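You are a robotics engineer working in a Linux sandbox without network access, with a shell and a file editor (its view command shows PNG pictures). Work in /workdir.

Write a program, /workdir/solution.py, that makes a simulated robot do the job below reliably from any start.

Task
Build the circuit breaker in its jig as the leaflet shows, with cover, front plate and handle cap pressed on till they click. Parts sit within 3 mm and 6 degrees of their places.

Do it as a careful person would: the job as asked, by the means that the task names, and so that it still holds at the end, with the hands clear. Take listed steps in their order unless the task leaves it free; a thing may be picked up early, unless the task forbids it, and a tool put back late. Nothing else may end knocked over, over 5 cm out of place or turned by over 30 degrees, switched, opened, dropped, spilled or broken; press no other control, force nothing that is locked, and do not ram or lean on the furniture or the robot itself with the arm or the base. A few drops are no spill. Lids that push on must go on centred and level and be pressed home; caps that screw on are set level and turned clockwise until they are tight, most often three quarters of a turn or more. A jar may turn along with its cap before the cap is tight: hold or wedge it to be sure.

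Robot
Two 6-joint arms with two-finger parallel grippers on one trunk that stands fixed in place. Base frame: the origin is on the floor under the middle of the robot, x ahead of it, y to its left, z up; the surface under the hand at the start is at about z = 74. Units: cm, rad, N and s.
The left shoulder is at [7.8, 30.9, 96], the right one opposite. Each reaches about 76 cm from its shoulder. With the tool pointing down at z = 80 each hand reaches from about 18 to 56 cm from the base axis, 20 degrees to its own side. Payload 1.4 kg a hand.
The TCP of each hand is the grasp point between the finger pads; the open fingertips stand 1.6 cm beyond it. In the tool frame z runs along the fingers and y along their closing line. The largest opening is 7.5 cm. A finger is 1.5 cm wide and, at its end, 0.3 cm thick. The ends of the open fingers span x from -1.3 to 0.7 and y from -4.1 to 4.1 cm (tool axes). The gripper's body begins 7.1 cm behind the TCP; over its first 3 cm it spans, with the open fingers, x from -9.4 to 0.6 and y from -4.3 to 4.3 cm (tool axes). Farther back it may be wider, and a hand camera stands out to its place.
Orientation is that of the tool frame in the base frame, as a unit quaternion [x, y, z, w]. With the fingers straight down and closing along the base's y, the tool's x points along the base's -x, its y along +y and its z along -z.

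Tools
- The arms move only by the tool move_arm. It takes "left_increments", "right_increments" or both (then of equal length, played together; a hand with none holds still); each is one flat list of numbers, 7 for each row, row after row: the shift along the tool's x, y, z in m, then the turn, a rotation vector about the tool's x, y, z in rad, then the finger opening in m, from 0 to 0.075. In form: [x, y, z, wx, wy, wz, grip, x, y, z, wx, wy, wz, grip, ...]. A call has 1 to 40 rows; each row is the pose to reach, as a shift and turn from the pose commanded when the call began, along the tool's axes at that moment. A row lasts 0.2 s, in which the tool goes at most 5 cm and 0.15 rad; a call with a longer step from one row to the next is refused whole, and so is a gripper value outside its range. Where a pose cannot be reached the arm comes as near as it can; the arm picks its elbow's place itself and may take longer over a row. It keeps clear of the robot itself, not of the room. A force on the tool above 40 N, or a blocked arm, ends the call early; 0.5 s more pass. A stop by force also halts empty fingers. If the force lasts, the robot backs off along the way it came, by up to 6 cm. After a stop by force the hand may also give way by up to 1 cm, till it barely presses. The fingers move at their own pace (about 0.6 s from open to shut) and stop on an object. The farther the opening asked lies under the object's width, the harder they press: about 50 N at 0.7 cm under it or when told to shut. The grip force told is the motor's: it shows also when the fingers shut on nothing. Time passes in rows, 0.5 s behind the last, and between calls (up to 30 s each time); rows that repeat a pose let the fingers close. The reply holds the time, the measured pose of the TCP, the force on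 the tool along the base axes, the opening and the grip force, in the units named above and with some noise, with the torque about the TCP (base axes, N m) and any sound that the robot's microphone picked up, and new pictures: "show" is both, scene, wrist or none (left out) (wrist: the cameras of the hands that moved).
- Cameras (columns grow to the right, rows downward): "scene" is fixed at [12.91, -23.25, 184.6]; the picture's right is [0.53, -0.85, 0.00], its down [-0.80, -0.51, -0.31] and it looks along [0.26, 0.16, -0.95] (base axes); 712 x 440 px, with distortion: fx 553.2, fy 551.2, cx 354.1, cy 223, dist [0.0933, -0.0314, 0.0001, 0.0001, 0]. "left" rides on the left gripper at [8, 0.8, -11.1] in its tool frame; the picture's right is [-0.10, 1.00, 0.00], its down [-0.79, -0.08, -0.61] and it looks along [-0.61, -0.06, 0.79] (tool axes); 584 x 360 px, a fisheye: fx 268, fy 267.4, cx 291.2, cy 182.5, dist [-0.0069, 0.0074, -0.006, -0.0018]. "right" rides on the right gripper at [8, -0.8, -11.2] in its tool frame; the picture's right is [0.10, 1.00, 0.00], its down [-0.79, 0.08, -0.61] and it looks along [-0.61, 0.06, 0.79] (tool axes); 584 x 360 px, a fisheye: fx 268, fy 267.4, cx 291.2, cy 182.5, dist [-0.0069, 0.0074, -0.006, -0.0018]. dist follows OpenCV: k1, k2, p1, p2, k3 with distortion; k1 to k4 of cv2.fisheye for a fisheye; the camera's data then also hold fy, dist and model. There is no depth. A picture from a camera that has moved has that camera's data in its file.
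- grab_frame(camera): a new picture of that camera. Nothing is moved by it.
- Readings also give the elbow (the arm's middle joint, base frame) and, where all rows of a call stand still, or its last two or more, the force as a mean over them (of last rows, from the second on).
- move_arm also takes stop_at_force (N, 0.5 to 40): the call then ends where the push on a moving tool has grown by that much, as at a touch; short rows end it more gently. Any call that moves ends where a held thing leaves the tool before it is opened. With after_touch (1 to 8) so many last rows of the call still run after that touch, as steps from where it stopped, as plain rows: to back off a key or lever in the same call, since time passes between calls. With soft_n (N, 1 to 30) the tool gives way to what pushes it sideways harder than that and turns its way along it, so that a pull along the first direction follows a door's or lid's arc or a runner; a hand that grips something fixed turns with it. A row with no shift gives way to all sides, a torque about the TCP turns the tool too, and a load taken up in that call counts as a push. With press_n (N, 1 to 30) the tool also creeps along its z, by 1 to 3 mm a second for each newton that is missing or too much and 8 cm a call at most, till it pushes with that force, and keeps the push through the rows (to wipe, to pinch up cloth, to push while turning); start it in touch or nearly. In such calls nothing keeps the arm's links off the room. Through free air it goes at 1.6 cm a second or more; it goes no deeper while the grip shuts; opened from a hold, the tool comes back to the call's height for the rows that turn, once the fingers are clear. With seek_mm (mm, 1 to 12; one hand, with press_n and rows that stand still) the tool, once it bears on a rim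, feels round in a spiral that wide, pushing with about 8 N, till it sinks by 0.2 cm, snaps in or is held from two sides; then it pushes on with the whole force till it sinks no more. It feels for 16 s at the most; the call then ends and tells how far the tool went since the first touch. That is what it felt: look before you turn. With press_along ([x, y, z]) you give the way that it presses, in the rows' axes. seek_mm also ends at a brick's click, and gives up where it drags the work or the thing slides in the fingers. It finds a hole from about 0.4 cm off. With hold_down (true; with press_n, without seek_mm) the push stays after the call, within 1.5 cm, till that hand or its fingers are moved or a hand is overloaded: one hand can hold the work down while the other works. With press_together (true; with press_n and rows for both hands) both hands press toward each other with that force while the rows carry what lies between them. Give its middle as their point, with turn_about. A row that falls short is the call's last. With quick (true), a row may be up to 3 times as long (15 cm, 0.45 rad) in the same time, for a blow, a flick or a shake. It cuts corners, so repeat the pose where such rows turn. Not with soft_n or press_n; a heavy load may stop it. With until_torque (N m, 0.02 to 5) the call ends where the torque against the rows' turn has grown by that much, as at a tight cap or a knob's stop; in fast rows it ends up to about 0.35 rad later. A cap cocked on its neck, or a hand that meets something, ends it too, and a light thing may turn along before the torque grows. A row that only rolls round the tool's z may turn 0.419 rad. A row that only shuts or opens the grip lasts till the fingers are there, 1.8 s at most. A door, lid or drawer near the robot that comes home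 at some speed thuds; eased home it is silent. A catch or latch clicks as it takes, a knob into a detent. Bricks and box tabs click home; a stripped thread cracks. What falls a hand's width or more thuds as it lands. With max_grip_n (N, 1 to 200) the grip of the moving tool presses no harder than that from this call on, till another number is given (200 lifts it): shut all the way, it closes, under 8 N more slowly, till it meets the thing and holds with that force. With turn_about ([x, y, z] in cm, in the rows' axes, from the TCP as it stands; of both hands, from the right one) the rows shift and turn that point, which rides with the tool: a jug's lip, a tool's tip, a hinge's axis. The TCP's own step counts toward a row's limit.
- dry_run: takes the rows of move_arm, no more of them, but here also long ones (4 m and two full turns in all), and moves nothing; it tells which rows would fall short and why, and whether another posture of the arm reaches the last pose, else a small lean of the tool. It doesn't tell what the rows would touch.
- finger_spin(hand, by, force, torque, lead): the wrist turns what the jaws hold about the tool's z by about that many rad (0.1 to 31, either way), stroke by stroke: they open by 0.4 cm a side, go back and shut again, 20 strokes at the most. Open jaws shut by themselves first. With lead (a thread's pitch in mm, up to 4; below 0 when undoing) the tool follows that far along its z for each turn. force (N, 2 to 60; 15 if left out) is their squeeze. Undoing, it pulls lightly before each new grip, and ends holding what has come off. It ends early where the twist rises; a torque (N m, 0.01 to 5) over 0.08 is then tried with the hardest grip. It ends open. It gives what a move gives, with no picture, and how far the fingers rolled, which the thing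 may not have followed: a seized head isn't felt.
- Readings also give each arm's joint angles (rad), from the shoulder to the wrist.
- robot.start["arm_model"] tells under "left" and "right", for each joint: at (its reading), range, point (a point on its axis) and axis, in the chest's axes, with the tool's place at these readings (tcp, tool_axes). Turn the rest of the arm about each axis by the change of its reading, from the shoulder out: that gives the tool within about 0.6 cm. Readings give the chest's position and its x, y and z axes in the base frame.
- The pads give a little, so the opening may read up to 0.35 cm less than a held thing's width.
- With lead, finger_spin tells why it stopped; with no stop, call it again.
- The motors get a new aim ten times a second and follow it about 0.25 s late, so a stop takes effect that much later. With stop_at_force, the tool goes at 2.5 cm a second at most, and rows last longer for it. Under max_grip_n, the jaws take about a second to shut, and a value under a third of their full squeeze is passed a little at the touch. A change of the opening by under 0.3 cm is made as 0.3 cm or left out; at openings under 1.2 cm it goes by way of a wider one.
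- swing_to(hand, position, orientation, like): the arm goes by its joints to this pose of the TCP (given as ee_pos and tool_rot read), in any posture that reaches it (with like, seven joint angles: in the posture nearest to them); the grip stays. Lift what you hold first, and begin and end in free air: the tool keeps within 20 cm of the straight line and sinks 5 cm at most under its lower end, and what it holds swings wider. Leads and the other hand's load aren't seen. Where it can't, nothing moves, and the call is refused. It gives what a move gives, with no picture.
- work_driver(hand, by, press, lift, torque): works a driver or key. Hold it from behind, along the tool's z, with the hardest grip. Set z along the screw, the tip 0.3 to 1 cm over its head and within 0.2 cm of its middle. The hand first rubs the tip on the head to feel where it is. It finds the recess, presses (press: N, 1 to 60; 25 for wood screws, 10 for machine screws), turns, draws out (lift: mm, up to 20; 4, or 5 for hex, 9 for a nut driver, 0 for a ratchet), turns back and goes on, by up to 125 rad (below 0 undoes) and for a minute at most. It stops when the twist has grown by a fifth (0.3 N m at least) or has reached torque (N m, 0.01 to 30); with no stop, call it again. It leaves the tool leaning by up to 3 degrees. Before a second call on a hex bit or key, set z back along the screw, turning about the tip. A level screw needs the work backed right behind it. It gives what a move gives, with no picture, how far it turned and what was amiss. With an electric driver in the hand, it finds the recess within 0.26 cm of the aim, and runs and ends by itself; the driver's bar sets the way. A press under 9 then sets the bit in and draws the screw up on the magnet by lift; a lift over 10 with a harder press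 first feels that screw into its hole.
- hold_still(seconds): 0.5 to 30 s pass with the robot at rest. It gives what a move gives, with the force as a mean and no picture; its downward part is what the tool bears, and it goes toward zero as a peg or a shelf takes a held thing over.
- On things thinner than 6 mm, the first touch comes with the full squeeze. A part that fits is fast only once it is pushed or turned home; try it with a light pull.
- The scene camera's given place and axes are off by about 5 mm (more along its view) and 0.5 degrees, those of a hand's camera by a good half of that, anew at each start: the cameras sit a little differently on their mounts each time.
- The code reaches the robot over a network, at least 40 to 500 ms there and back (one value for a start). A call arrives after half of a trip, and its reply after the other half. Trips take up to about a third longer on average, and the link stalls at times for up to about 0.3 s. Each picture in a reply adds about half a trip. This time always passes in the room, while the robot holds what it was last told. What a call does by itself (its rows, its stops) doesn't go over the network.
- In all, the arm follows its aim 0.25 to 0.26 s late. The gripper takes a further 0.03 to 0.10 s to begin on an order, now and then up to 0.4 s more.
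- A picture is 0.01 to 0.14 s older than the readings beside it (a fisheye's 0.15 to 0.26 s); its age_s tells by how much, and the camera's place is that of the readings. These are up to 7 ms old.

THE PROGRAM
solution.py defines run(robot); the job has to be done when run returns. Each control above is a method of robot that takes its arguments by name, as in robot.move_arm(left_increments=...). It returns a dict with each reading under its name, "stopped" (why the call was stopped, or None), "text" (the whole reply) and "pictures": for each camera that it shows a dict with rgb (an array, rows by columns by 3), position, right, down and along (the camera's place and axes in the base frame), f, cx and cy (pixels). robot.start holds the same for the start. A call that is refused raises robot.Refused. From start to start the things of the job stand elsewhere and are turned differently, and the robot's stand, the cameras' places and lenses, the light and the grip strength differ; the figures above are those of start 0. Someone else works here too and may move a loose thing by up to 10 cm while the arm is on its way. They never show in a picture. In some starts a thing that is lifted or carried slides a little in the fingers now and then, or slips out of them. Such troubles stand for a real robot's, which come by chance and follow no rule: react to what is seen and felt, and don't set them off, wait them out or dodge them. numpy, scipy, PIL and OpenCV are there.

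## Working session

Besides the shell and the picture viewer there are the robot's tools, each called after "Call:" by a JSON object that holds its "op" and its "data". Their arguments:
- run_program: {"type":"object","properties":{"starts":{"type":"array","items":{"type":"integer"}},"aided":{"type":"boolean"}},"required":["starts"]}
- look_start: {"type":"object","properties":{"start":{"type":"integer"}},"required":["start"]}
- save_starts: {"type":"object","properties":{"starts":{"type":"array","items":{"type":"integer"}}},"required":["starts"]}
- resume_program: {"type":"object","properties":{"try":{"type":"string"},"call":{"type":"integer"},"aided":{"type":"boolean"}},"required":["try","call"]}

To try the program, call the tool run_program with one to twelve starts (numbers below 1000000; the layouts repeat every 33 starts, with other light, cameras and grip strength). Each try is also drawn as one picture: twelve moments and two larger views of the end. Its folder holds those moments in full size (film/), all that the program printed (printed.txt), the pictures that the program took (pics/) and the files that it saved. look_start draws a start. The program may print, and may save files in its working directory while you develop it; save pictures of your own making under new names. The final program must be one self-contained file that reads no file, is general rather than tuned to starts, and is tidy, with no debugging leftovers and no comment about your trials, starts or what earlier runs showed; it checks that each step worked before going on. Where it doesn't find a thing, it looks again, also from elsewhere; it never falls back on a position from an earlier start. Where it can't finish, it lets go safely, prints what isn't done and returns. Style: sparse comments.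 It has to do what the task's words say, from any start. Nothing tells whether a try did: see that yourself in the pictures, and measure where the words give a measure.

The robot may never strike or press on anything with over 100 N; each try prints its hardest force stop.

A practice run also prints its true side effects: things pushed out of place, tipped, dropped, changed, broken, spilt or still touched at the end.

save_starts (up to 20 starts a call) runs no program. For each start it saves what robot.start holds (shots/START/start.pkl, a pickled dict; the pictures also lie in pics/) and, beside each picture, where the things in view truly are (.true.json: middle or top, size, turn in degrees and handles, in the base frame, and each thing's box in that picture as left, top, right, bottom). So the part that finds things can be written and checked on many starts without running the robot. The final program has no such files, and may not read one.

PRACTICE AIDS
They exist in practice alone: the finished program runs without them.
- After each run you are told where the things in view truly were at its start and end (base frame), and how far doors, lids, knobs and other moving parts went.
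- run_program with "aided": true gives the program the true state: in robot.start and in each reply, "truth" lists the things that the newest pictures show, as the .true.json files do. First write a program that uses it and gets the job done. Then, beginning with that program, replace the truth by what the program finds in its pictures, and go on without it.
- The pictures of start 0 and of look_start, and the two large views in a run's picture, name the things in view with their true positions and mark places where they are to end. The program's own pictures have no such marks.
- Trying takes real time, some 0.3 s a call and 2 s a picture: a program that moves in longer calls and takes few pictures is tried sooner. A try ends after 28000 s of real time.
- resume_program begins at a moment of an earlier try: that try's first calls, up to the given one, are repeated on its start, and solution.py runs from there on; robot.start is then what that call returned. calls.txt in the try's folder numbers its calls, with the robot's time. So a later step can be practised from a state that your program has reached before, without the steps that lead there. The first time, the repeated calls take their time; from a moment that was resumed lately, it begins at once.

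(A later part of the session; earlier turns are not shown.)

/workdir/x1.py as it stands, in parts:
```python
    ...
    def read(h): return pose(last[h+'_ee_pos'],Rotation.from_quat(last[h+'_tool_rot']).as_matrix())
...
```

View /workdir/v/a.png

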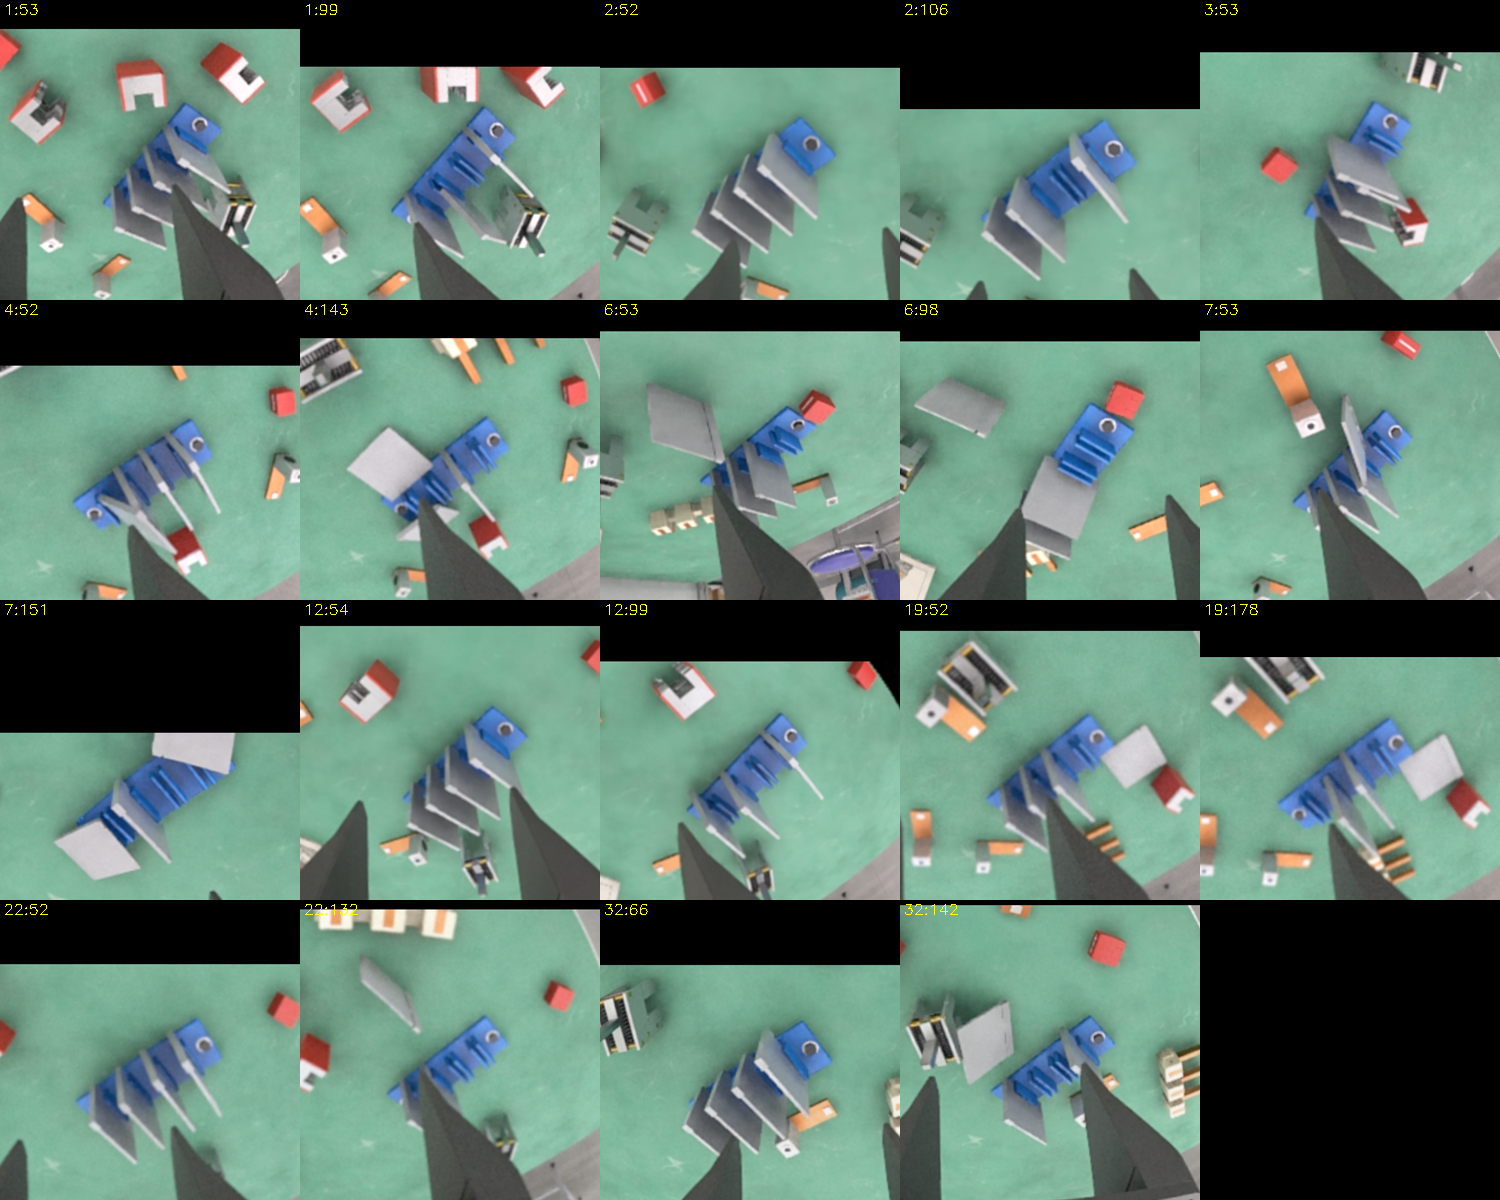

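```bash
cd /workdir && wc -l src/*.py && cat build.sh && ls runs | tail -15
```

```text
   110 src/a_base.py
   124 src/b_shape.py
   148 src/c_parts.py
   189 src/d_view.py
    80 src/e_chain.py
   186 src/f_arm.py
    81 src/g_relief.py
   176 src/h_world.py
   254 src/i_find.py
   318 src/j_plan.py
   367 src/k_close.py
   382 src/l_work.py
  2415 total
#!/bin/bash
cd /workdir; cat src/*.py "$@" > solution.py
021_start24
021_start25
021_start32
021_start6
021_start8
022_start1
022_start12
022_start19
022_start2
022_start22
022_start3
022_start32
022_start4
022_start6
022_start7
```

```bash
cd /workdir && ./build.sh devlog.py && python3 -c "import ast;ast.parse(open('solution.py').read())" && rm -f resume.txt && rm -rf src_023 && cp -r src src_023 && df -h . | tail -1 && du -sh runs
```

```text
/dev/vda        252G  9.2G   73G  12% /
7.6G	runs
```

Call:
{"op": "run_program", "data": {"starts": [27,29,30,39,41,43,44,49,55,58,65,35]}}

```text
start 27: the program ran to its end; ended at 1377 s after 610 calls; force stops 0; side effects: none; picture: runs/023_start27/film.png
truly, at the start (base frame, cm): fixed contact middle [66.9, 13.6, 75.7], turned 25.0 degrees; splitter pack middle [55.9, 29.5, 76.0], turned 22.0 degrees; trip unit middle [53.1, -35.5, 76.2], turned 158.0 degrees; fixed contact middle [52.1, 6.6, 75.7], turned -123.0 degrees; splitter pack middle [58.3, -2.2, 76.0], turned -132.0 degrees; trip unit middle [58.3, -13.4, 76.2], turned 25.0 degrees; fixed contact middle [55.3, 21.2, 75.7], turned 78.0 degrees; splitter pack middle [47.3, 12.5, 76.0], turned 119.0 degrees; trip unit middle [59.5, -33.3, 76.2], turned -165.0 degrees; contact crossbar middle [35.2, 5.7, 75.3], turned 69.0 degrees; toggle mechanism middle [29.3, 15.6, 77.8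], turned 177.0 degrees; alarm switch middle [60.1, -43.4, 75.1], turned -117.0 degrees; shunt release middle [30.7, -10.9, 75.1], turned 107.0 degrees; phase barrier middle [41.1, 24.0, 77.3], turned 0.0 degrees; phase barrier middle [43.7, 24.0, 77.3], turned 0.0 degrees; phase barrier middle [46.3, 24.0, 77.3], turned 0.0 degrees
truly, at the end (base frame, cm): fixed contact middle [50.2, -13.4, 77.0], turned -90.0 degrees; trip unit middle [39.5, -9.9, 77.5], turned -90.0 degrees; fixed contact middle [50.2, -10.0, 77.0], turned -90.0 degrees; trip unit middle [39.6, -13.4, 77.5], turned -90.0 degrees; fixed contact middle [50.2, -6.6, 77.0], turned -90.0 degrees; trip unit middle [39.6, -6.6, 77.5], turned -90.0 degrees; toggle mechanism middle [44.7, -10.0, 79.0], turned -90.0 degrees; phase barrier middle [55.1, -11.6, 78.0], turned -90.0 degrees; phase barrier middle [35.0, -8.3, 78.0], turned 90.0 degrees; phase barrier middle [35.0, -11.7, 78.0], turned 90.0 degrees; phase barrier middle [55.1, -8.3, 78.0], turned -90.0 degrees; vented cover middle [45.0, -10.0, 79.3], turned -90.0 degrees; front plate middle [45.0, -10.0, 81.1], turned -89.0 degrees; handle cap middle [44.9, -10.0, 83.1], turned 90.0 degrees
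546 TROUBLE the phase barrier does not go in
The circuit breaker is built.
calls 610 pictures 162 real 1896 cpu 138 MB 261

start 29: the program ran to its end; ended at 1420 s after 494 calls; force stops 0; side effects: none; picture: runs/023_start29/film.png
truly, at the start (base frame, cm): fixed contact middle [53.1, 20.7, 75.7], turned 122.0 degrees; splitter pack middle [30.0, 20.7, 76.0], turned 75.0 degrees; trip unit middle [32.0, 12.3, 76.2], turned -11.0 degrees; fixed contact middle [29.9, 0.0, 75.7], turned 106.0 degrees; splitter pack middle [61.8, -6.3, 76.0], turned 165.0 degrees; trip unit middle [60.6, 1.9, 76.2], turned -75.0 degrees; fixed contact middle [59.8, 12.2, 75.7], turned 4.0 degrees; splitter pack middle [34.6, 39.0, 76.0], turned -104.0 degrees; trip unit middle [48.5, -20.3, 76.2], turned 94.0 degrees; contact crossbar middle [41.4, 11.6, 75.3], turned 70.0 degrees; toggle mechanism middle [62.4, 18.8, 77.8], turned -4.0 degrees; alarm switch middle [56.8, -30.6, 75.1], turned -149.0 degrees; shunt release middle [49.3, -25.6, 75.1], turned 116.0 degrees; phase barrier middle [41.1, 29.0, 77.3], turned 0.0 degrees; phase barrier middle [43.7, 29.0, 77.3], turned 0.0 degrees; phase barrier middle [46.3, 29.0, 77.3], turned 0.0 degrees
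truly, at the end (base frame, cm): fixed contact middle [46.7, 0.6, 77.3], turned -75.0 degrees; splitter pack middle [46.4, 0.5, 78.2], turned -75.0 degrees; trip unit middle [37.5, -5.4, 78.7], turned -75.0 degrees; fixed contact middle [47.6, -2.7, 77.3], turned -75.0 degrees; splitter pack middle [48.1, -6.1, 78.1], turned -75.0 degrees; trip unit middle [38.3, -8.7, 78.7], turned -75.0 degrees; fixed contact middle [48.5, -6.0, 77.3], turned -75.0 degrees; splitter pack middle [47.3, -2.8, 78.1], turned -75.0 degrees; trip unit middle [36.5, -2.2, 78.7], turned -75.0 degrees; toggle mechanism middle [62.4, 18.8, 77.8], turned -4.0 degrees; alarm switch middle [56.8, -30.6, 75.1], turned -149.0 degrees; shunt release middle [49.3, -25.6, 75.1], turned 116.0 degrees; vented cover middle [38.0, -22.0, 76.6], turned -90.0 degrees; front plate middle [40.8, -39.6, 74.6], turned 1.0 degrees
113 TROUBLE the fixed contact slipped out of the fingers
137 TROUBLE something stands next to the fixed contact
292    DOES NOT SIT
292 TROUBLE the trip unit is not in its place
311 TROUBLE something stands next to the trip unit
336 TROUBLE the fingers do not get down round the trip unit
360 TROUBLE the fingers do not get down round the trip unit
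386 TROUBLE the fingers do not get down round the trip unit
414 TROUBLE the fingers do not get down round the trip unit
440 TROUBLE the fingers do not get down round the trip unit
465 TROUBLE the fingers do not get down round the trip unit
493 TROUBLE the fingers do not get down round the trip unit
Stopped: the fingers do not get down round the trip unit. Not fitted: trip unit, contact crossbar, toggle mechanism, cover, alarm switch, shunt release, front plate, handle cap, phase barrier, phase barrier, phase barrier, phase barrier.
calls 494 pictures 158 real 1700 cpu 160 MB 254

start 30: the program ran to its end; ended at 1497 s after 573 calls; force stops 0; side effects: none; picture: runs/023_start30/film.png
truly, at the start (base frame, cm): fixed contact middle [59.2, 5.6, 75.7], turned -19.0 degrees; splitter pack middle [63.0, -28.6, 76.0], turned 112.0 degrees; trip unit middle [63.1, -34.9, 76.2], turned -165.0 degrees; fixed contact middle [35.6, -19.2, 75.7], turned 119.0 degrees; splitter pack middle [36.9, 4.5, 76.0], turned -109.0 degrees; trip unit middle [52.4, -49.0, 76.2], turned 165.0 degrees; fixed contact middle [58.2, -1.9, 75.7], turned 180.0 degrees; splitter pack middle [37.4, 26.1, 76.0], turned -42.0 degrees; trip unit middle [61.7, -45.2, 76.2], turned -98.0 degrees; contact crossbar middle [36.0, -8.2, 75.3], turned -71.0 degrees; toggle mechanism middle [61.5, 19.1, 77.8], turned -89.0 degrees; alarm switch middle [33.4, -24.7, 75.1], turned 121.0 degrees; shunt release middle [37.0, -41.8, 75.1], turned 3.0 degrees; phase barrier middle [46.1, 19.0, 77.3], turned 0.0 degrees; phase barrier middle [48.7, 19.0, 77.3], turned 0.0 degrees; phase barrier middle [51.3, 19.0, 77.3], turned 0.0 degrees
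truly, at the end (base frame, cm): fixed contact middle [55.2, -18.4, 77.0], turned -90.0 degrees; trip unit middle [44.6, -18.5, 77.5], turned -90.0 degrees; fixed contact middle [55.2, -15.0, 77.0], turned -90.0 degrees; trip unit middle [44.6, -15.1, 77.5], turned -90.0 degrees; fixed contact middle [55.2, -11.7, 77.0], turned -90.0 degrees; trip unit middle [44.6, -11.6, 77.5], turned -90.0 degrees; toggle mechanism middle [49.8, -15.1, 79.0], turned -90.0 degrees; phase barrier middle [60.1, -16.7, 78.0], turned -90.0 degrees; phase barrier middle [60.1, -13.3, 78.0], turned -90.0 degrees; phase barrier middle [40.0, -13.4, 78.0], turned 90.0 degrees; phase barrier middle [40.0, -16.7, 78.0], turned 90.0 degrees; vented cover middle [50.0, -15.0, 79.3], turned -90.0 degrees; front plate middle [50.0, -15.0, 81.1], turned -89.0 degrees; handle cap middle [50.1, -15.1, 83.1], turned 90.0 degrees
288 TROUBLE the spot for the toggle mechanism is not free
366 TROUBLE the fingers missed the shunt release
The circuit breaker is built.
calls 573 pictures 142 real 1934 cpu 130 MB 270

start 39: the program ran to its end; ended at 1366 s after 566 calls; force stops 0; side effects: none; picture: runs/023_start39/film.png
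truly, at the start (base frame, cm): fixed contact middle [50.6, 24.9, 75.7], turned 64.0 degrees; splitter pack middle [64.3, -17.5, 76.0], turned -74.0 degrees; trip unit middle [34.8, -22.6, 76.2], turned -95.0 degrees; fixed contact middle [34.5, -12.0, 75.7], turned -7.0 degrees; splitter pack middle [50.1, -5.0, 76.0], turned -87.0 degrees; trip unit middle [46.2, -51.2, 76.2], turned -82.0 degrees; fixed contact middle [64.6, -28.5, 75.7], turned -83.0 degrees; splitter pack middle [34.5, 3.1, 76.0], turned -56.0 degrees; trip unit middle [59.0, -46.6, 76.2], turned 151.0 degrees; contact crossbar middle [63.4, 15.1, 75.3], turned -36.0 degrees; toggle mechanism middle [54.7, -0.6, 77.8], turned -2.0 degrees; alarm switch middle [52.4, -51.5, 75.1], turned -60.0 degrees; shunt release middle [64.6, -35.3, 75.1], turned -31.0 degrees; phase barrier middle [46.1, 14.0, 77.3], turned 0.0 degrees; phase barrier middle [48.7, 14.0, 77.3], turned 0.0 degrees; phase barrier middle [51.3, 14.0, 77.3], turned 0.0 degrees
truly, at the end (base frame, cm): fixed contact middle [55.2, -16.6, 77.0], turned -90.0 degrees; trip unit middle [44.6, -19.9, 77.5], turned -92.0 degrees; fixed contact middle [55.2, -20.0, 77.0], turned -90.0 degrees; trip unit middle [44.6, -16.6, 77.5], turned -89.0 degrees; fixed contact middle [55.2, -23.4, 77.0], turned -90.0 degrees; trip unit middle [44.6, -23.3, 77.5], turned -90.0 degrees; phase barrier middle [60.1, -21.7, 78.0], turned -90.0 degrees; phase barrier middle [60.1, -18.3, 78.0], turned -90.0 degrees; phase barrier middle [40.0, -21.7, 78.0], turned 90.0 degrees; phase barrier middle [40.0, -18.3, 78.0], turned 90.0 degrees; vented cover middle [50.0, -20.0, 79.3], turned -90.0 degrees; front plate middle [50.0, -20.0, 81.1],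 turned -90.0 degrees; handle cap middle [50.1, -20.0, 83.1], turned -90.0 degrees
The circuit breaker is built.
calls 566 pictures 131 real 1893 cpu 142 MB 271

start 41: the program ran to its end; ended at 1226 s after 534 calls; force stops 0; side effects: none; picture: runs/023_start41/film.png
truly, at the start (base frame, cm): fixed contact middle [37.3, 21.1, 75.7], turned 95.0 degrees; splitter pack middle [29.8, -10.5, 76.0], turned -127.0 degrees; trip unit middle [57.7, -4.4, 76.2], turned -61.0 degrees; fixed contact middle [30.6, 42.2, 75.7], turned -161.0 degrees; splitter pack middle [45.2, 17.4, 76.0], turned -66.0 degrees; trip unit middle [50.3, -46.9, 76.2], turned 103.0 degrees; fixed contact middle [52.5, 17.3, 75.7], turned 103.0 degrees; splitter pack middle [55.6, 28.5, 76.0], turned 22.0 degrees; trip unit middle [62.3, -34.6, 76.2], turned -9.0 degrees; contact crossbar middle [44.0, 9.5, 75.3], turned 167.0 degrees; toggle mechanism middle [32.4, 13.0, 77.8], turned 163.0 degrees; alarm switch middle [57.9, -24.9, 75.1], turned 14.0 degrees; shunt release middle [49.5, -24.1, 75.1], turned -48.0 degrees; phase barrier middle [41.1, 29.0, 77.3], turned 0.0 degrees; phase barrier middle [43.7, 29.0, 77.3], turned 0.0 degrees; phase barrier middle [46.3, 29.0, 77.3], turned 0.0 degrees
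truly, at the end (base frame, cm): fixed contact middle [50.2, -5.0, 77.0], turned -90.0 degrees; trip unit middle [39.5, -4.9, 77.5], turned -90.0 degrees; fixed contact middle [50.2, -1.6, 77.0], turned -91.0 degrees; trip unit middle [39.6, -1.6, 77.5], turned -90.0 degrees; fixed contact middle [50.2, -8.4, 77.0], turned -90.0 degrees; trip unit middle [39.6, -8.4, 77.5], turned -89.0 degrees; phase barrier middle [35.0, -3.3, 78.0], turned 90.0 degrees; phase barrier middle [35.0, -6.7, 78.0], turned 90.0 degrees; phase barrier middle [55.1, -3.3, 78.0], turned -90.0 degrees; phase barrier middle [55.1, -6.7, 78.0], turned -90.0 degrees; vented cover middle [45.0, -5.0, 79.3], turned -90.0 degrees; front plate middle [45.0, -5.0, 81.1], turned -90.0 degrees; handle cap middle [45.0, -5.0, 83.1], turned -90.0 degrees
307 TROUBLE the cover slipped out of the fingers
321 TROUBLE the cover slipped out of the fingers
The circuit breaker is built.
calls 534 pictures 134 real 1645 cpu 126 MB 264

start 43: the program ran to its end; ended at 1408 s after 557 calls; force stops 0; side effects: none; picture: runs/023_start43/film.png
truly, at the start (base frame, cm): fixed contact middle [58.7, -35.4, 75.7], turned -75.0 degrees; splitter pack middle [60.1, 8.0, 76.0], turned 66.0 degrees; trip unit middle [61.2, -9.8, 76.2], turned -37.0 degrees; fixed contact middle [55.1, -1.7, 75.7], turned -15.0 degrees; splitter pack middle [32.7, 31.2, 76.0], turned 18.0 degrees; trip unit middle [52.6, -51.0, 76.2], turned -7.0 degrees; fixed contact middle [41.8, 6.5, 75.7], turned 19.0 degrees; splitter pack middle [30.9, -17.2, 76.0], turned 161.0 degrees; trip unit middle [31.8, -53.6, 76.2], turned 149.0 degrees; contact crossbar middle [52.0, 30.7, 75.3], turned -15.0 degrees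; toggle mechanism middle [65.2, 18.5, 77.8], turned -120.0 degrees; alarm switch middle [39.8, -52.4, 75.1], turned 158.0 degrees; shunt release middle [48.3, -42.6, 75.1], turned 51.0 degrees; phase barrier middle [41.1, 19.0, 77.3], turned 0.0 degrees; phase barrier middle [43.7, 19.0, 77.3], turned 0.0 degrees; phase barrier middle [46.3, 19.0, 77.3], turned 0.0 degrees
truly, at the end (base frame, cm): fixed contact middle [50.2, -11.7, 77.0], turned -90.0 degrees; trip unit middle [39.6, -18.5, 77.5], turned -90.0 degrees; fixed contact middle [50.2, -18.4, 77.0], turned -90.0 degrees; trip unit middle [39.6, -11.7, 77.5], turned -90.0 degrees; fixed contact middle [50.2, -15.0, 77.0], turned -90.0 degrees; trip unit middle [39.5, -15.1, 77.5], turned -90.0 degrees; toggle mechanism middle [44.9, -15.1, 79.0], turned -90.0 degrees; phase barrier middle [55.1, -16.7, 78.0], turned -90.0 degrees; phase barrier middle [55.1, -13.3, 78.0], turned -90.0 degrees; phase barrier middle [35.0, -13.4, 78.0], turned 90.0 degrees; phase barrier middle [35.0, -16.8, 78.0], turned 90.0 degrees; vented cover middle [45.0, -15.0, 79.3], turned -90.0 degrees; front plate middle [45.0, -15.0, 81.1], turned -90.0 degrees; handle cap middle [45.1, -15.1, 83.1], turned -90.0 degrees
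311 TROUBLE the spot for the toggle mechanism is not free
The circuit breaker is built.
calls 557 pictures 135 real 1803 cpu 121 MB 271

start 44: the program ran to its end; ended at 1276 s after 561 calls; force stops 0; side effects: none; picture: runs/023_start44/film.png
truly, at the start (base frame, cm): fixed contact middle [60.7, 0.3, 75.7], turned -38.0 degrees; splitter pack middle [68.1, 1.3, 76.0], turned 155.0 degrees; trip unit middle [33.7, -32.5, 76.2], turned -180.0 degrees; fixed contact middle [62.9, 9.3, 75.7], turned 116.0 degrees; splitter pack middle [46.4, 24.0, 76.0], turned -163.0 degrees; trip unit middle [59.3, -35.2, 76.2], turned -60.0 degrees; fixed contact middle [39.5, -2.8, 75.7], turned -79.0 degrees; splitter pack middle [61.3, -18.8, 76.0], turned -84.0 degrees; trip unit middle [46.9, -49.6, 76.2], turned -150.0 degrees; contact crossbar middle [50.7, -3.4, 75.3], turned 26.0 degrees; toggle mechanism middle [36.0, -21.1, 77.8], turned -160.0 degrees; alarm switch middle [50.4, -56.9, 75.1], turned -2.0 degrees; shunt release middle [64.4, -28.0, 75.1], turned 20.0 degrees; phase barrier middle [46.1, 14.0, 77.3], turned 0.0 degrees; phase barrier middle [48.7, 14.0, 77.3], turned 0.0 degrees; phase barrier middle [51.3, 14.0, 77.3], turned 0.0 degrees
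truly, at the end (base frame, cm): fixed contact middle [55.2, -23.4, 77.0], turned -89.0 degrees; trip unit middle [44.5, -20.0, 77.5], turned -90.0 degrees; fixed contact middle [55.2, -16.5, 77.0], turned -90.0 degrees; trip unit middle [44.5, -23.4, 77.5], turned -90.0 degrees; fixed contact middle [55.1, -20.0, 77.0], turned -89.0 degrees; trip unit middle [44.5, -16.6, 77.5], turned -90.0 degrees; phase barrier middle [60.0, -21.7, 78.0], turned -90.0 degrees; phase barrier middle [60.0, -18.3, 78.0], turned -90.0 degrees; phase barrier middle [39.9, -21.7, 78.0], turned 90.0 degrees; phase barrier middle [39.9, -18.3, 78.0], turned 90.0 degrees; vented cover middle [50.0, -20.0, 79.3], turned -90.0 degrees; front plate middle [50.0, -20.0, 81.1], turned -90.0 degrees; handle cap middle [49.9, -20.0, 83.1], turned 90.0 degrees
50 TROUBLE the fixed contact sits badly in the fingers
160    DOES NOT SIT
382 TROUBLE the shunt release is not where it was
The circuit breaker is built.
calls 561 pictures 139 real 1763 cpu 153 MB 276

start 49: the program ran to its end; ended at 1409 s after 569 calls; force stops 0; side effects: none; picture: runs/023_start49/film.png
truly, at the start (base frame, cm): fixed contact middle [51.4, 11.5, 75.7], turned 31.0 degrees; splitter pack middle [52.2, 4.7, 76.0], turned -150.0 degrees; trip unit middle [29.7, -20.1, 76.2], turned 122.0 degrees; fixed contact middle [59.1, -8.2, 75.7], turned 172.0 degrees; splitter pack middle [51.2, -0.9, 76.0], turned 36.0 degrees; trip unit middle [57.5, -33.9, 76.2], turned -61.0 degrees; fixed contact middle [45.1, 0.1, 75.7], turned 38.0 degrees; splitter pack middle [60.5, 12.0, 76.0], turned -64.0 degrees; trip unit middle [50.3, -45.6, 76.2], turned -134.0 degrees; contact crossbar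 middle [36.4, 8.6, 75.3], turned -64.0 degrees; toggle mechanism middle [64.4, 23.2, 77.8], turned 8.0 degrees; alarm switch middle [29.9, -42.4, 75.1], turned -171.0 degrees; shunt release middle [30.0, -47.7, 75.1], turned -86.0 degrees; phase barrier middle [41.1, 19.0, 77.3], turned 0.0 degrees; phase barrier middle [43.7, 19.0, 77.3], turned 0.0 degrees; phase barrier middle [46.3, 19.0, 77.3], turned 0.0 degrees
truly, at the end (base frame, cm): fixed contact middle [50.2, -18.3, 77.0], turned -90.0 degrees; trip unit middle [39.5, -11.6, 77.5], turned -90.0 degrees; fixed contact middle [50.2, -15.0, 77.0], turned -90.0 degrees; trip unit middle [39.6, -18.4, 77.5], turned -90.0 degrees; fixed contact middle [50.2, -11.5, 77.0], turned -90.0 degrees; trip unit middle [39.6, -14.9, 77.5], turned -90.0 degrees; toggle mechanism middle [44.7, -15.0, 79.0], turned -90.0 degrees; phase barrier middle [55.1, -16.7, 78.0], turned -90.0 degrees; phase barrier middle [55.1, -13.3, 78.0], turned -90.0 degrees; phase barrier middle [35.0, -16.7, 78.0], turned 90.0 degrees; phase barrier middle [35.0, -13.3, 78.0], turned 90.0 degrees; vented cover middle [45.0, -15.0, 79.3], turned -90.0 degrees; front plate middle [45.0, -15.0, 81.1], turned -90.0 degrees; handle cap middle [44.9, -15.0, 83.1], turned -90.0 degrees
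73 TROUBLE the fixed contact is not where it was
277 TROUBLE the fingers missed the trip unit
The circuit breaker is built.
calls 569 pictures 137 real 1851 cpu 117 MB 263

start 55: the program ran to its end; ended at 1750 s after 691 calls; force stops 0; side effects: none; picture: runs/023_start55/film.png
truly, at the start (base frame, cm): fixed contact middle [34.9, -5.8, 75.7], turned 171.0 degrees; splitter pack middle [53.4, 11.4, 76.0], turned -82.0 degrees; trip unit middle [65.4, -13.3, 76.2], turned -22.0 degrees; fixed contact middle [65.2, -2.7, 75.7], turned 133.0 degrees; splitter pack middle [57.0, 17.5, 76.0], turned -176.0 degrees; trip unit middle [50.2, -46.4, 76.2], turned -32.0 degrees; fixed contact middle [65.1, 5.3, 75.7], turned 40.0 degrees; splitter pack middle [58.9, 11.2, 76.0], turned 7.0 degrees; trip unit middle [61.8, -42.0, 76.2], turned 131.0 degrees; contact crossbar middle [42.1, 13.1, 75.3], turned 128.0 degrees; toggle mechanism middle [51.4, 41.7, 77.8], turned 144.0 degrees; alarm switch middle [62.3, -22.8, 75.1], turned -153.0 degrees; shunt release middle [44.8, -32.0, 75.1], turned 91.0 degrees; phase barrier middle [46.1, 29.0, 77.3], turned 0.0 degrees; phase barrier middle [48.7, 29.0, 77.3], turned 0.0 degrees; phase barrier middle [51.3, 29.0, 77.3], turned 0.0 degrees
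truly, at the end (base frame, cm): fixed contact middle [55.2, -5.0, 77.0], turned -90.0 degrees; trip unit middle [44.6, -8.4, 77.5], turned -90.0 degrees; fixed contact middle [55.2, -1.6, 77.0], turned -90.0 degrees; trip unit middle [44.6, -4.9, 77.5], turned -90.0 degrees; fixed contact middle [55.2, -8.4, 77.0], turned -90.0 degrees; trip unit middle [44.6, -1.6, 77.5], turned -90.0 degrees; phase barrier middle [40.0, -3.3, 78.0], turned 90.0 degrees; phase barrier middle [60.1, -3.3, 78.0], turned -90.0 degrees; phase barrier middle [60.1, -6.7, 78.0], turned -90.0 degrees; phase barrier middle [40.0, -6.7, 78.0], turned 90.0 degrees; vented cover middle [50.0, -5.0, 79.3], turned -90.0 degrees; front plate middle [50.0, -5.0, 81.1], turned -90.0 degrees; handle cap middle [50.0, -5.0, 83.1], turned -90.0 degrees
243 TROUBLE the trip unit is not where it was
502 TROUBLE the fingers missed the handle cap
550 TROUBLE the fingers do not get down round the phase barrier
565 TROUBLE the fingers missed the phase barrier
577 TROUBLE the fingers do not get down round the phase barrier
592 TROUBLE the fingers missed the phase barrier
The circuit breaker is built.
calls 691 pictures 166 real 2124 cpu 195 MB 275

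start 58: the program ran to its end; ended at 1969 s after 825 calls; force stops 0; side effects: none; picture: runs/023_start58/film.png
truly, at the start (base frame, cm): fixed contact middle [55.3, 5.6, 75.7], turned -107.0 degrees; splitter pack middle [38.2, 22.3, 76.0], turned 88.0 degrees; trip unit middle [51.2, -18.6, 76.2], turned 147.0 degrees; fixed contact middle [26.9, 12.8, 75.7], turned 156.0 degrees; splitter pack middle [24.2, -3.8, 76.0], turned 20.0 degrees; trip unit middle [51.2, -38.8, 76.2], turned 14.0 degrees; fixed contact middle [23.2, 3.9, 75.7], turned -31.0 degrees; splitter pack middle [44.8, 41.1, 76.0], turned -94.0 degrees; trip unit middle [52.9, -31.2, 76.2], turned 24.0 degrees; contact crossbar middle [36.6, 13.3, 75.3], turned 154.0 degrees; toggle mechanism middle [51.8, 24.5, 77.8], turned -65.0 degrees; alarm switch middle [43.9, -47.6, 75.1], turned 73.0 degrees; shunt release middle [23.9, -11.9, 75.1], turned 4.0 degrees; phase barrier middle [36.1, 29.0, 77.3], turned 0.0 degrees; phase barrier middle [38.7, 29.0, 77.3], turned 0.0 degrees; phase barrier middle [41.3, 29.0, 77.3], turned 0.0 degrees
truly, at the end (base frame, cm): fixed contact middle [45.2, -8.4, 77.0], turned -90.0 degrees; trip unit middle [34.6, -8.4, 77.5], turned -90.0 degrees; fixed contact middle [45.2, -1.6, 77.0], turned -90.0 degrees; trip unit middle [34.6, -5.0, 77.5], turned -90.0 degrees; fixed contact middle [45.2, -5.0, 77.0], turned -90.0 degrees; trip unit middle [34.6, -1.5, 77.5], turned -90.0 degrees; toggle mechanism middle [39.9, -4.9, 79.0], turned -90.0 degrees; phase barrier middle [36.1, 29.0, 77.3], turned 0.0 degrees; phase barrier middle [38.7, 29.0, 77.3], turned 0.0 degrees; phase barrier middle [41.3, 29.0, 77.3],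 turned 0.0 degrees; phase barrier middle [43.9, 29.0, 77.3], turned 0.0 degrees; vented cover middle [40.0, -5.0, 79.3], turned -90.0 degrees; front plate middle [40.0, -5.0, 81.1], turned -90.0 degrees; handle cap middle [40.1, -19.1, 75.1], turned -15.0 degrees
430 TROUBLE the handle cap does not go in
478 TROUBLE the handle cap does not go in
526 TROUBLE the handle cap does not go in
574 TROUBLE the handle cap does not go in
622 TROUBLE the handle cap does not go in
670 TROUBLE the handle cap does not go in
718 TROUBLE the handle cap does not go in
766 TROUBLE the handle cap does not go in
817 TROUBLE the handle cap does not go in
Stopped: the handle cap does not go in. Not fitted: handle cap, phase barrier, phase barrier, phase barrier, phase barrier.
calls 825 pictures 208 real 3285 cpu 142 MB 270

start 65: the program ran to its end; ended at 898 s after 310 calls; force stops 0; side effects: none; picture: runs/023_start65/film.png
truly, at the start (base frame, cm): fixed contact middle [53.7, 34.9, 75.7], turned -94.0 degrees; splitter pack middle [39.8, -10.6, 76.0], turned -93.0 degrees; trip unit middle [68.1, -21.5, 76.2], turned -136.0 degrees; fixed contact middle [39.8, -4.3, 75.7], turned 143.0 degrees; splitter pack middle [55.0, 9.6, 76.0], turned 72.0 degrees; trip unit middle [60.8, -18.3, 76.2], turned -71.0 degrees; fixed contact middle [44.7, 14.4, 75.7], turned 120.0 degrees; splitter pack middle [66.0, 12.4, 76.0], turned -122.0 degrees; trip unit middle [41.3, -45.7, 76.2], turned -86.0 degrees; contact crossbar middle [44.5, 40.6, 75.3], turned 73.0 degrees; toggle mechanism middle [57.5, 17.4, 77.8], turned 146.0 degrees; alarm switch middle [47.4, -50.1, 75.1], turned -83.0 degrees; shunt release middle [55.7, -35.1, 75.1], turned 24.0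 degrees; phase barrier middle [51.1, 29.0, 77.3], turned 0.0 degrees; phase barrier middle [53.7, 29.0, 77.3], turned 0.0 degrees; phase barrier middle [56.3, 29.0, 77.3], turned 0.0 degrees
truly, at the end (base frame, cm): fixed contact middle [52.8, 37.6, 75.0], turned 65.0 degrees; splitter pack middle [39.8, -10.7, 76.0], turned -97.0 degrees; trip unit middle [68.1, -21.5, 76.2], turned -136.0 degrees; fixed contact middle [41.6, -6.3, 75.0], turned -30.0 degrees; splitter pack middle [55.0, 9.6, 76.0], turned 72.0 degrees; trip unit middle [60.8, -18.3, 76.2], turned -71.0 degrees; fixed contact middle [41.1, 1.4, 75.7], turned -107.0 degrees; splitter pack middle [66.0, 12.4, 76.0], turned -122.0 degrees; trip unit middle [41.3, -45.7, 76.2], turned -86.0 degrees; contact crossbar middle [44.5, 40.6, 75.3], turned 73.0 degrees; toggle mechanism middle [57.5, 17.4, 77.8], turned 146.0 degrees; alarm switch middle [47.4, -50.1, 75.1], turned -83.0 degrees; shunt release middle [55.7, -35.1, 75.1], turned 24.0 degrees; phase barrier middle [51.1, 29.0, 77.3], turned 0.0 degrees; phase barrier middle [53.6, 29.0, 77.3], turned 0.0 degrees; phase barrier middle [56.3, 29.0, 77.3], turned 0.0 degrees
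48 TROUBLE the fixed contact slipped out of the fingers
83 TROUBLE the fixed contact sits badly in the fingers
103 TROUBLE the fixed contact sits badly in the fingers
123 TROUBLE the fixed contact sits badly in the fingers
138 TROUBLE the fixed contact slipped out of the fingers
153 TROUBLE the fingers missed the fixed contact
167 TROUBLE the fixed contact slipped out of the fingers
201 TROUBLE the fixed contact sits badly in the fingers
301 TROUBLE the fixed contact does not go in
Stopped: the fixed contact does not go in. Not fitted: fixed contact, fixed contact, fixed contact, splitter pack, splitter pack, splitter pack, trip unit, trip unit, trip unit, contact crossbar, toggle mechanism, cover, alarm switch, shunt release, front plate, handle cap, phase barrier, phase barrier, phase barrier, phase barrier.
calls 310 pictures 76 real 1312 cpu 254 MB 248

start 35: the program ran to its end; ended at 2001 s after 841 calls; force stops 0; side effects: none; picture: runs/023_start35/film.png
truly, at the start (base frame, cm): fixed contact middle [37.1, 32.1, 75.7], turned -166.0 degrees; splitter pack middle [58.7, 8.8, 76.0], turned 22.0 degrees; trip unit middle [67.8, 7.9, 76.2], turned -31.0 degrees; fixed contact middle [52.0, 3.0, 75.7], turned -28.0 degrees; splitter pack middle [40.5, 14.6, 76.0], turned -52.0 degrees; trip unit middle [62.9, -21.1, 76.2], turned 67.0 degrees; fixed contact middle [60.3, 34.2, 75.7], turned -162.0 degrees; splitter pack middle [34.5, 18.3, 76.0], turned -133.0 degrees; trip unit middle [60.0, -36.4, 76.2], turned 176.0 degrees; contact crossbar middle [38.9, 2.6, 75.3], turned -115.0 degrees; toggle mechanism middle [60.4, 17.6, 77.8], turned -171.0 degrees; alarm switch middle [66.0, -13.4, 75.1], turned 92.0 degrees; shunt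 release middle [52.7, -27.6, 75.1], turned 91.0 degrees; phase barrier middle [46.1, 24.0, 77.3], turned 0.0 degrees; phase barrier middle [48.7, 24.0, 77.3], turned 0.0 degrees; phase barrier middle [51.3, 24.0, 77.3], turned 0.0 degrees
truly, at the end (base frame, cm): fixed contact middle [55.2, -6.5, 77.0], turned -90.0 degrees; trip unit middle [44.6, -13.4, 77.5], turned -90.0 degrees; fixed contact middle [55.2, -10.0, 77.0], turned -90.0 degrees; trip unit middle [44.5, -9.9, 77.5], turned -90.0 degrees; fixed contact middle [55.2, -13.3, 77.0], turned -90.0 degrees; trip unit middle [44.5, -6.6, 77.5], turned -90.0 degrees; phase barrier middle [60.1, -11.6, 78.0], turned -90.0 degrees; phase barrier middle [60.1, -8.2, 78.0], turned -90.0 degrees; phase barrier middle [40.0, -8.3, 78.0], turned 90.0 degrees; phase barrier middle [40.0, -11.7, 78.0], turned 90.0 degrees; vented cover middle [50.0, -10.0, 79.3], turned -90.0 degrees; front plate middle [50.0, -10.0, 81.1], turned -89.0 degrees; handle cap middle [50.0, -9.9, 83.1], turned 90.0 degrees
127    DOES NOT SIT
132 TROUBLE the fixed contact does not sit right
269 TROUBLE the fixed contact does not go in
691 TROUBLE the handle cap slipped out of the fingers
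The circuit breaker is built.
calls 841 pictures 172 real 2527 cpu 174 MB 284
```

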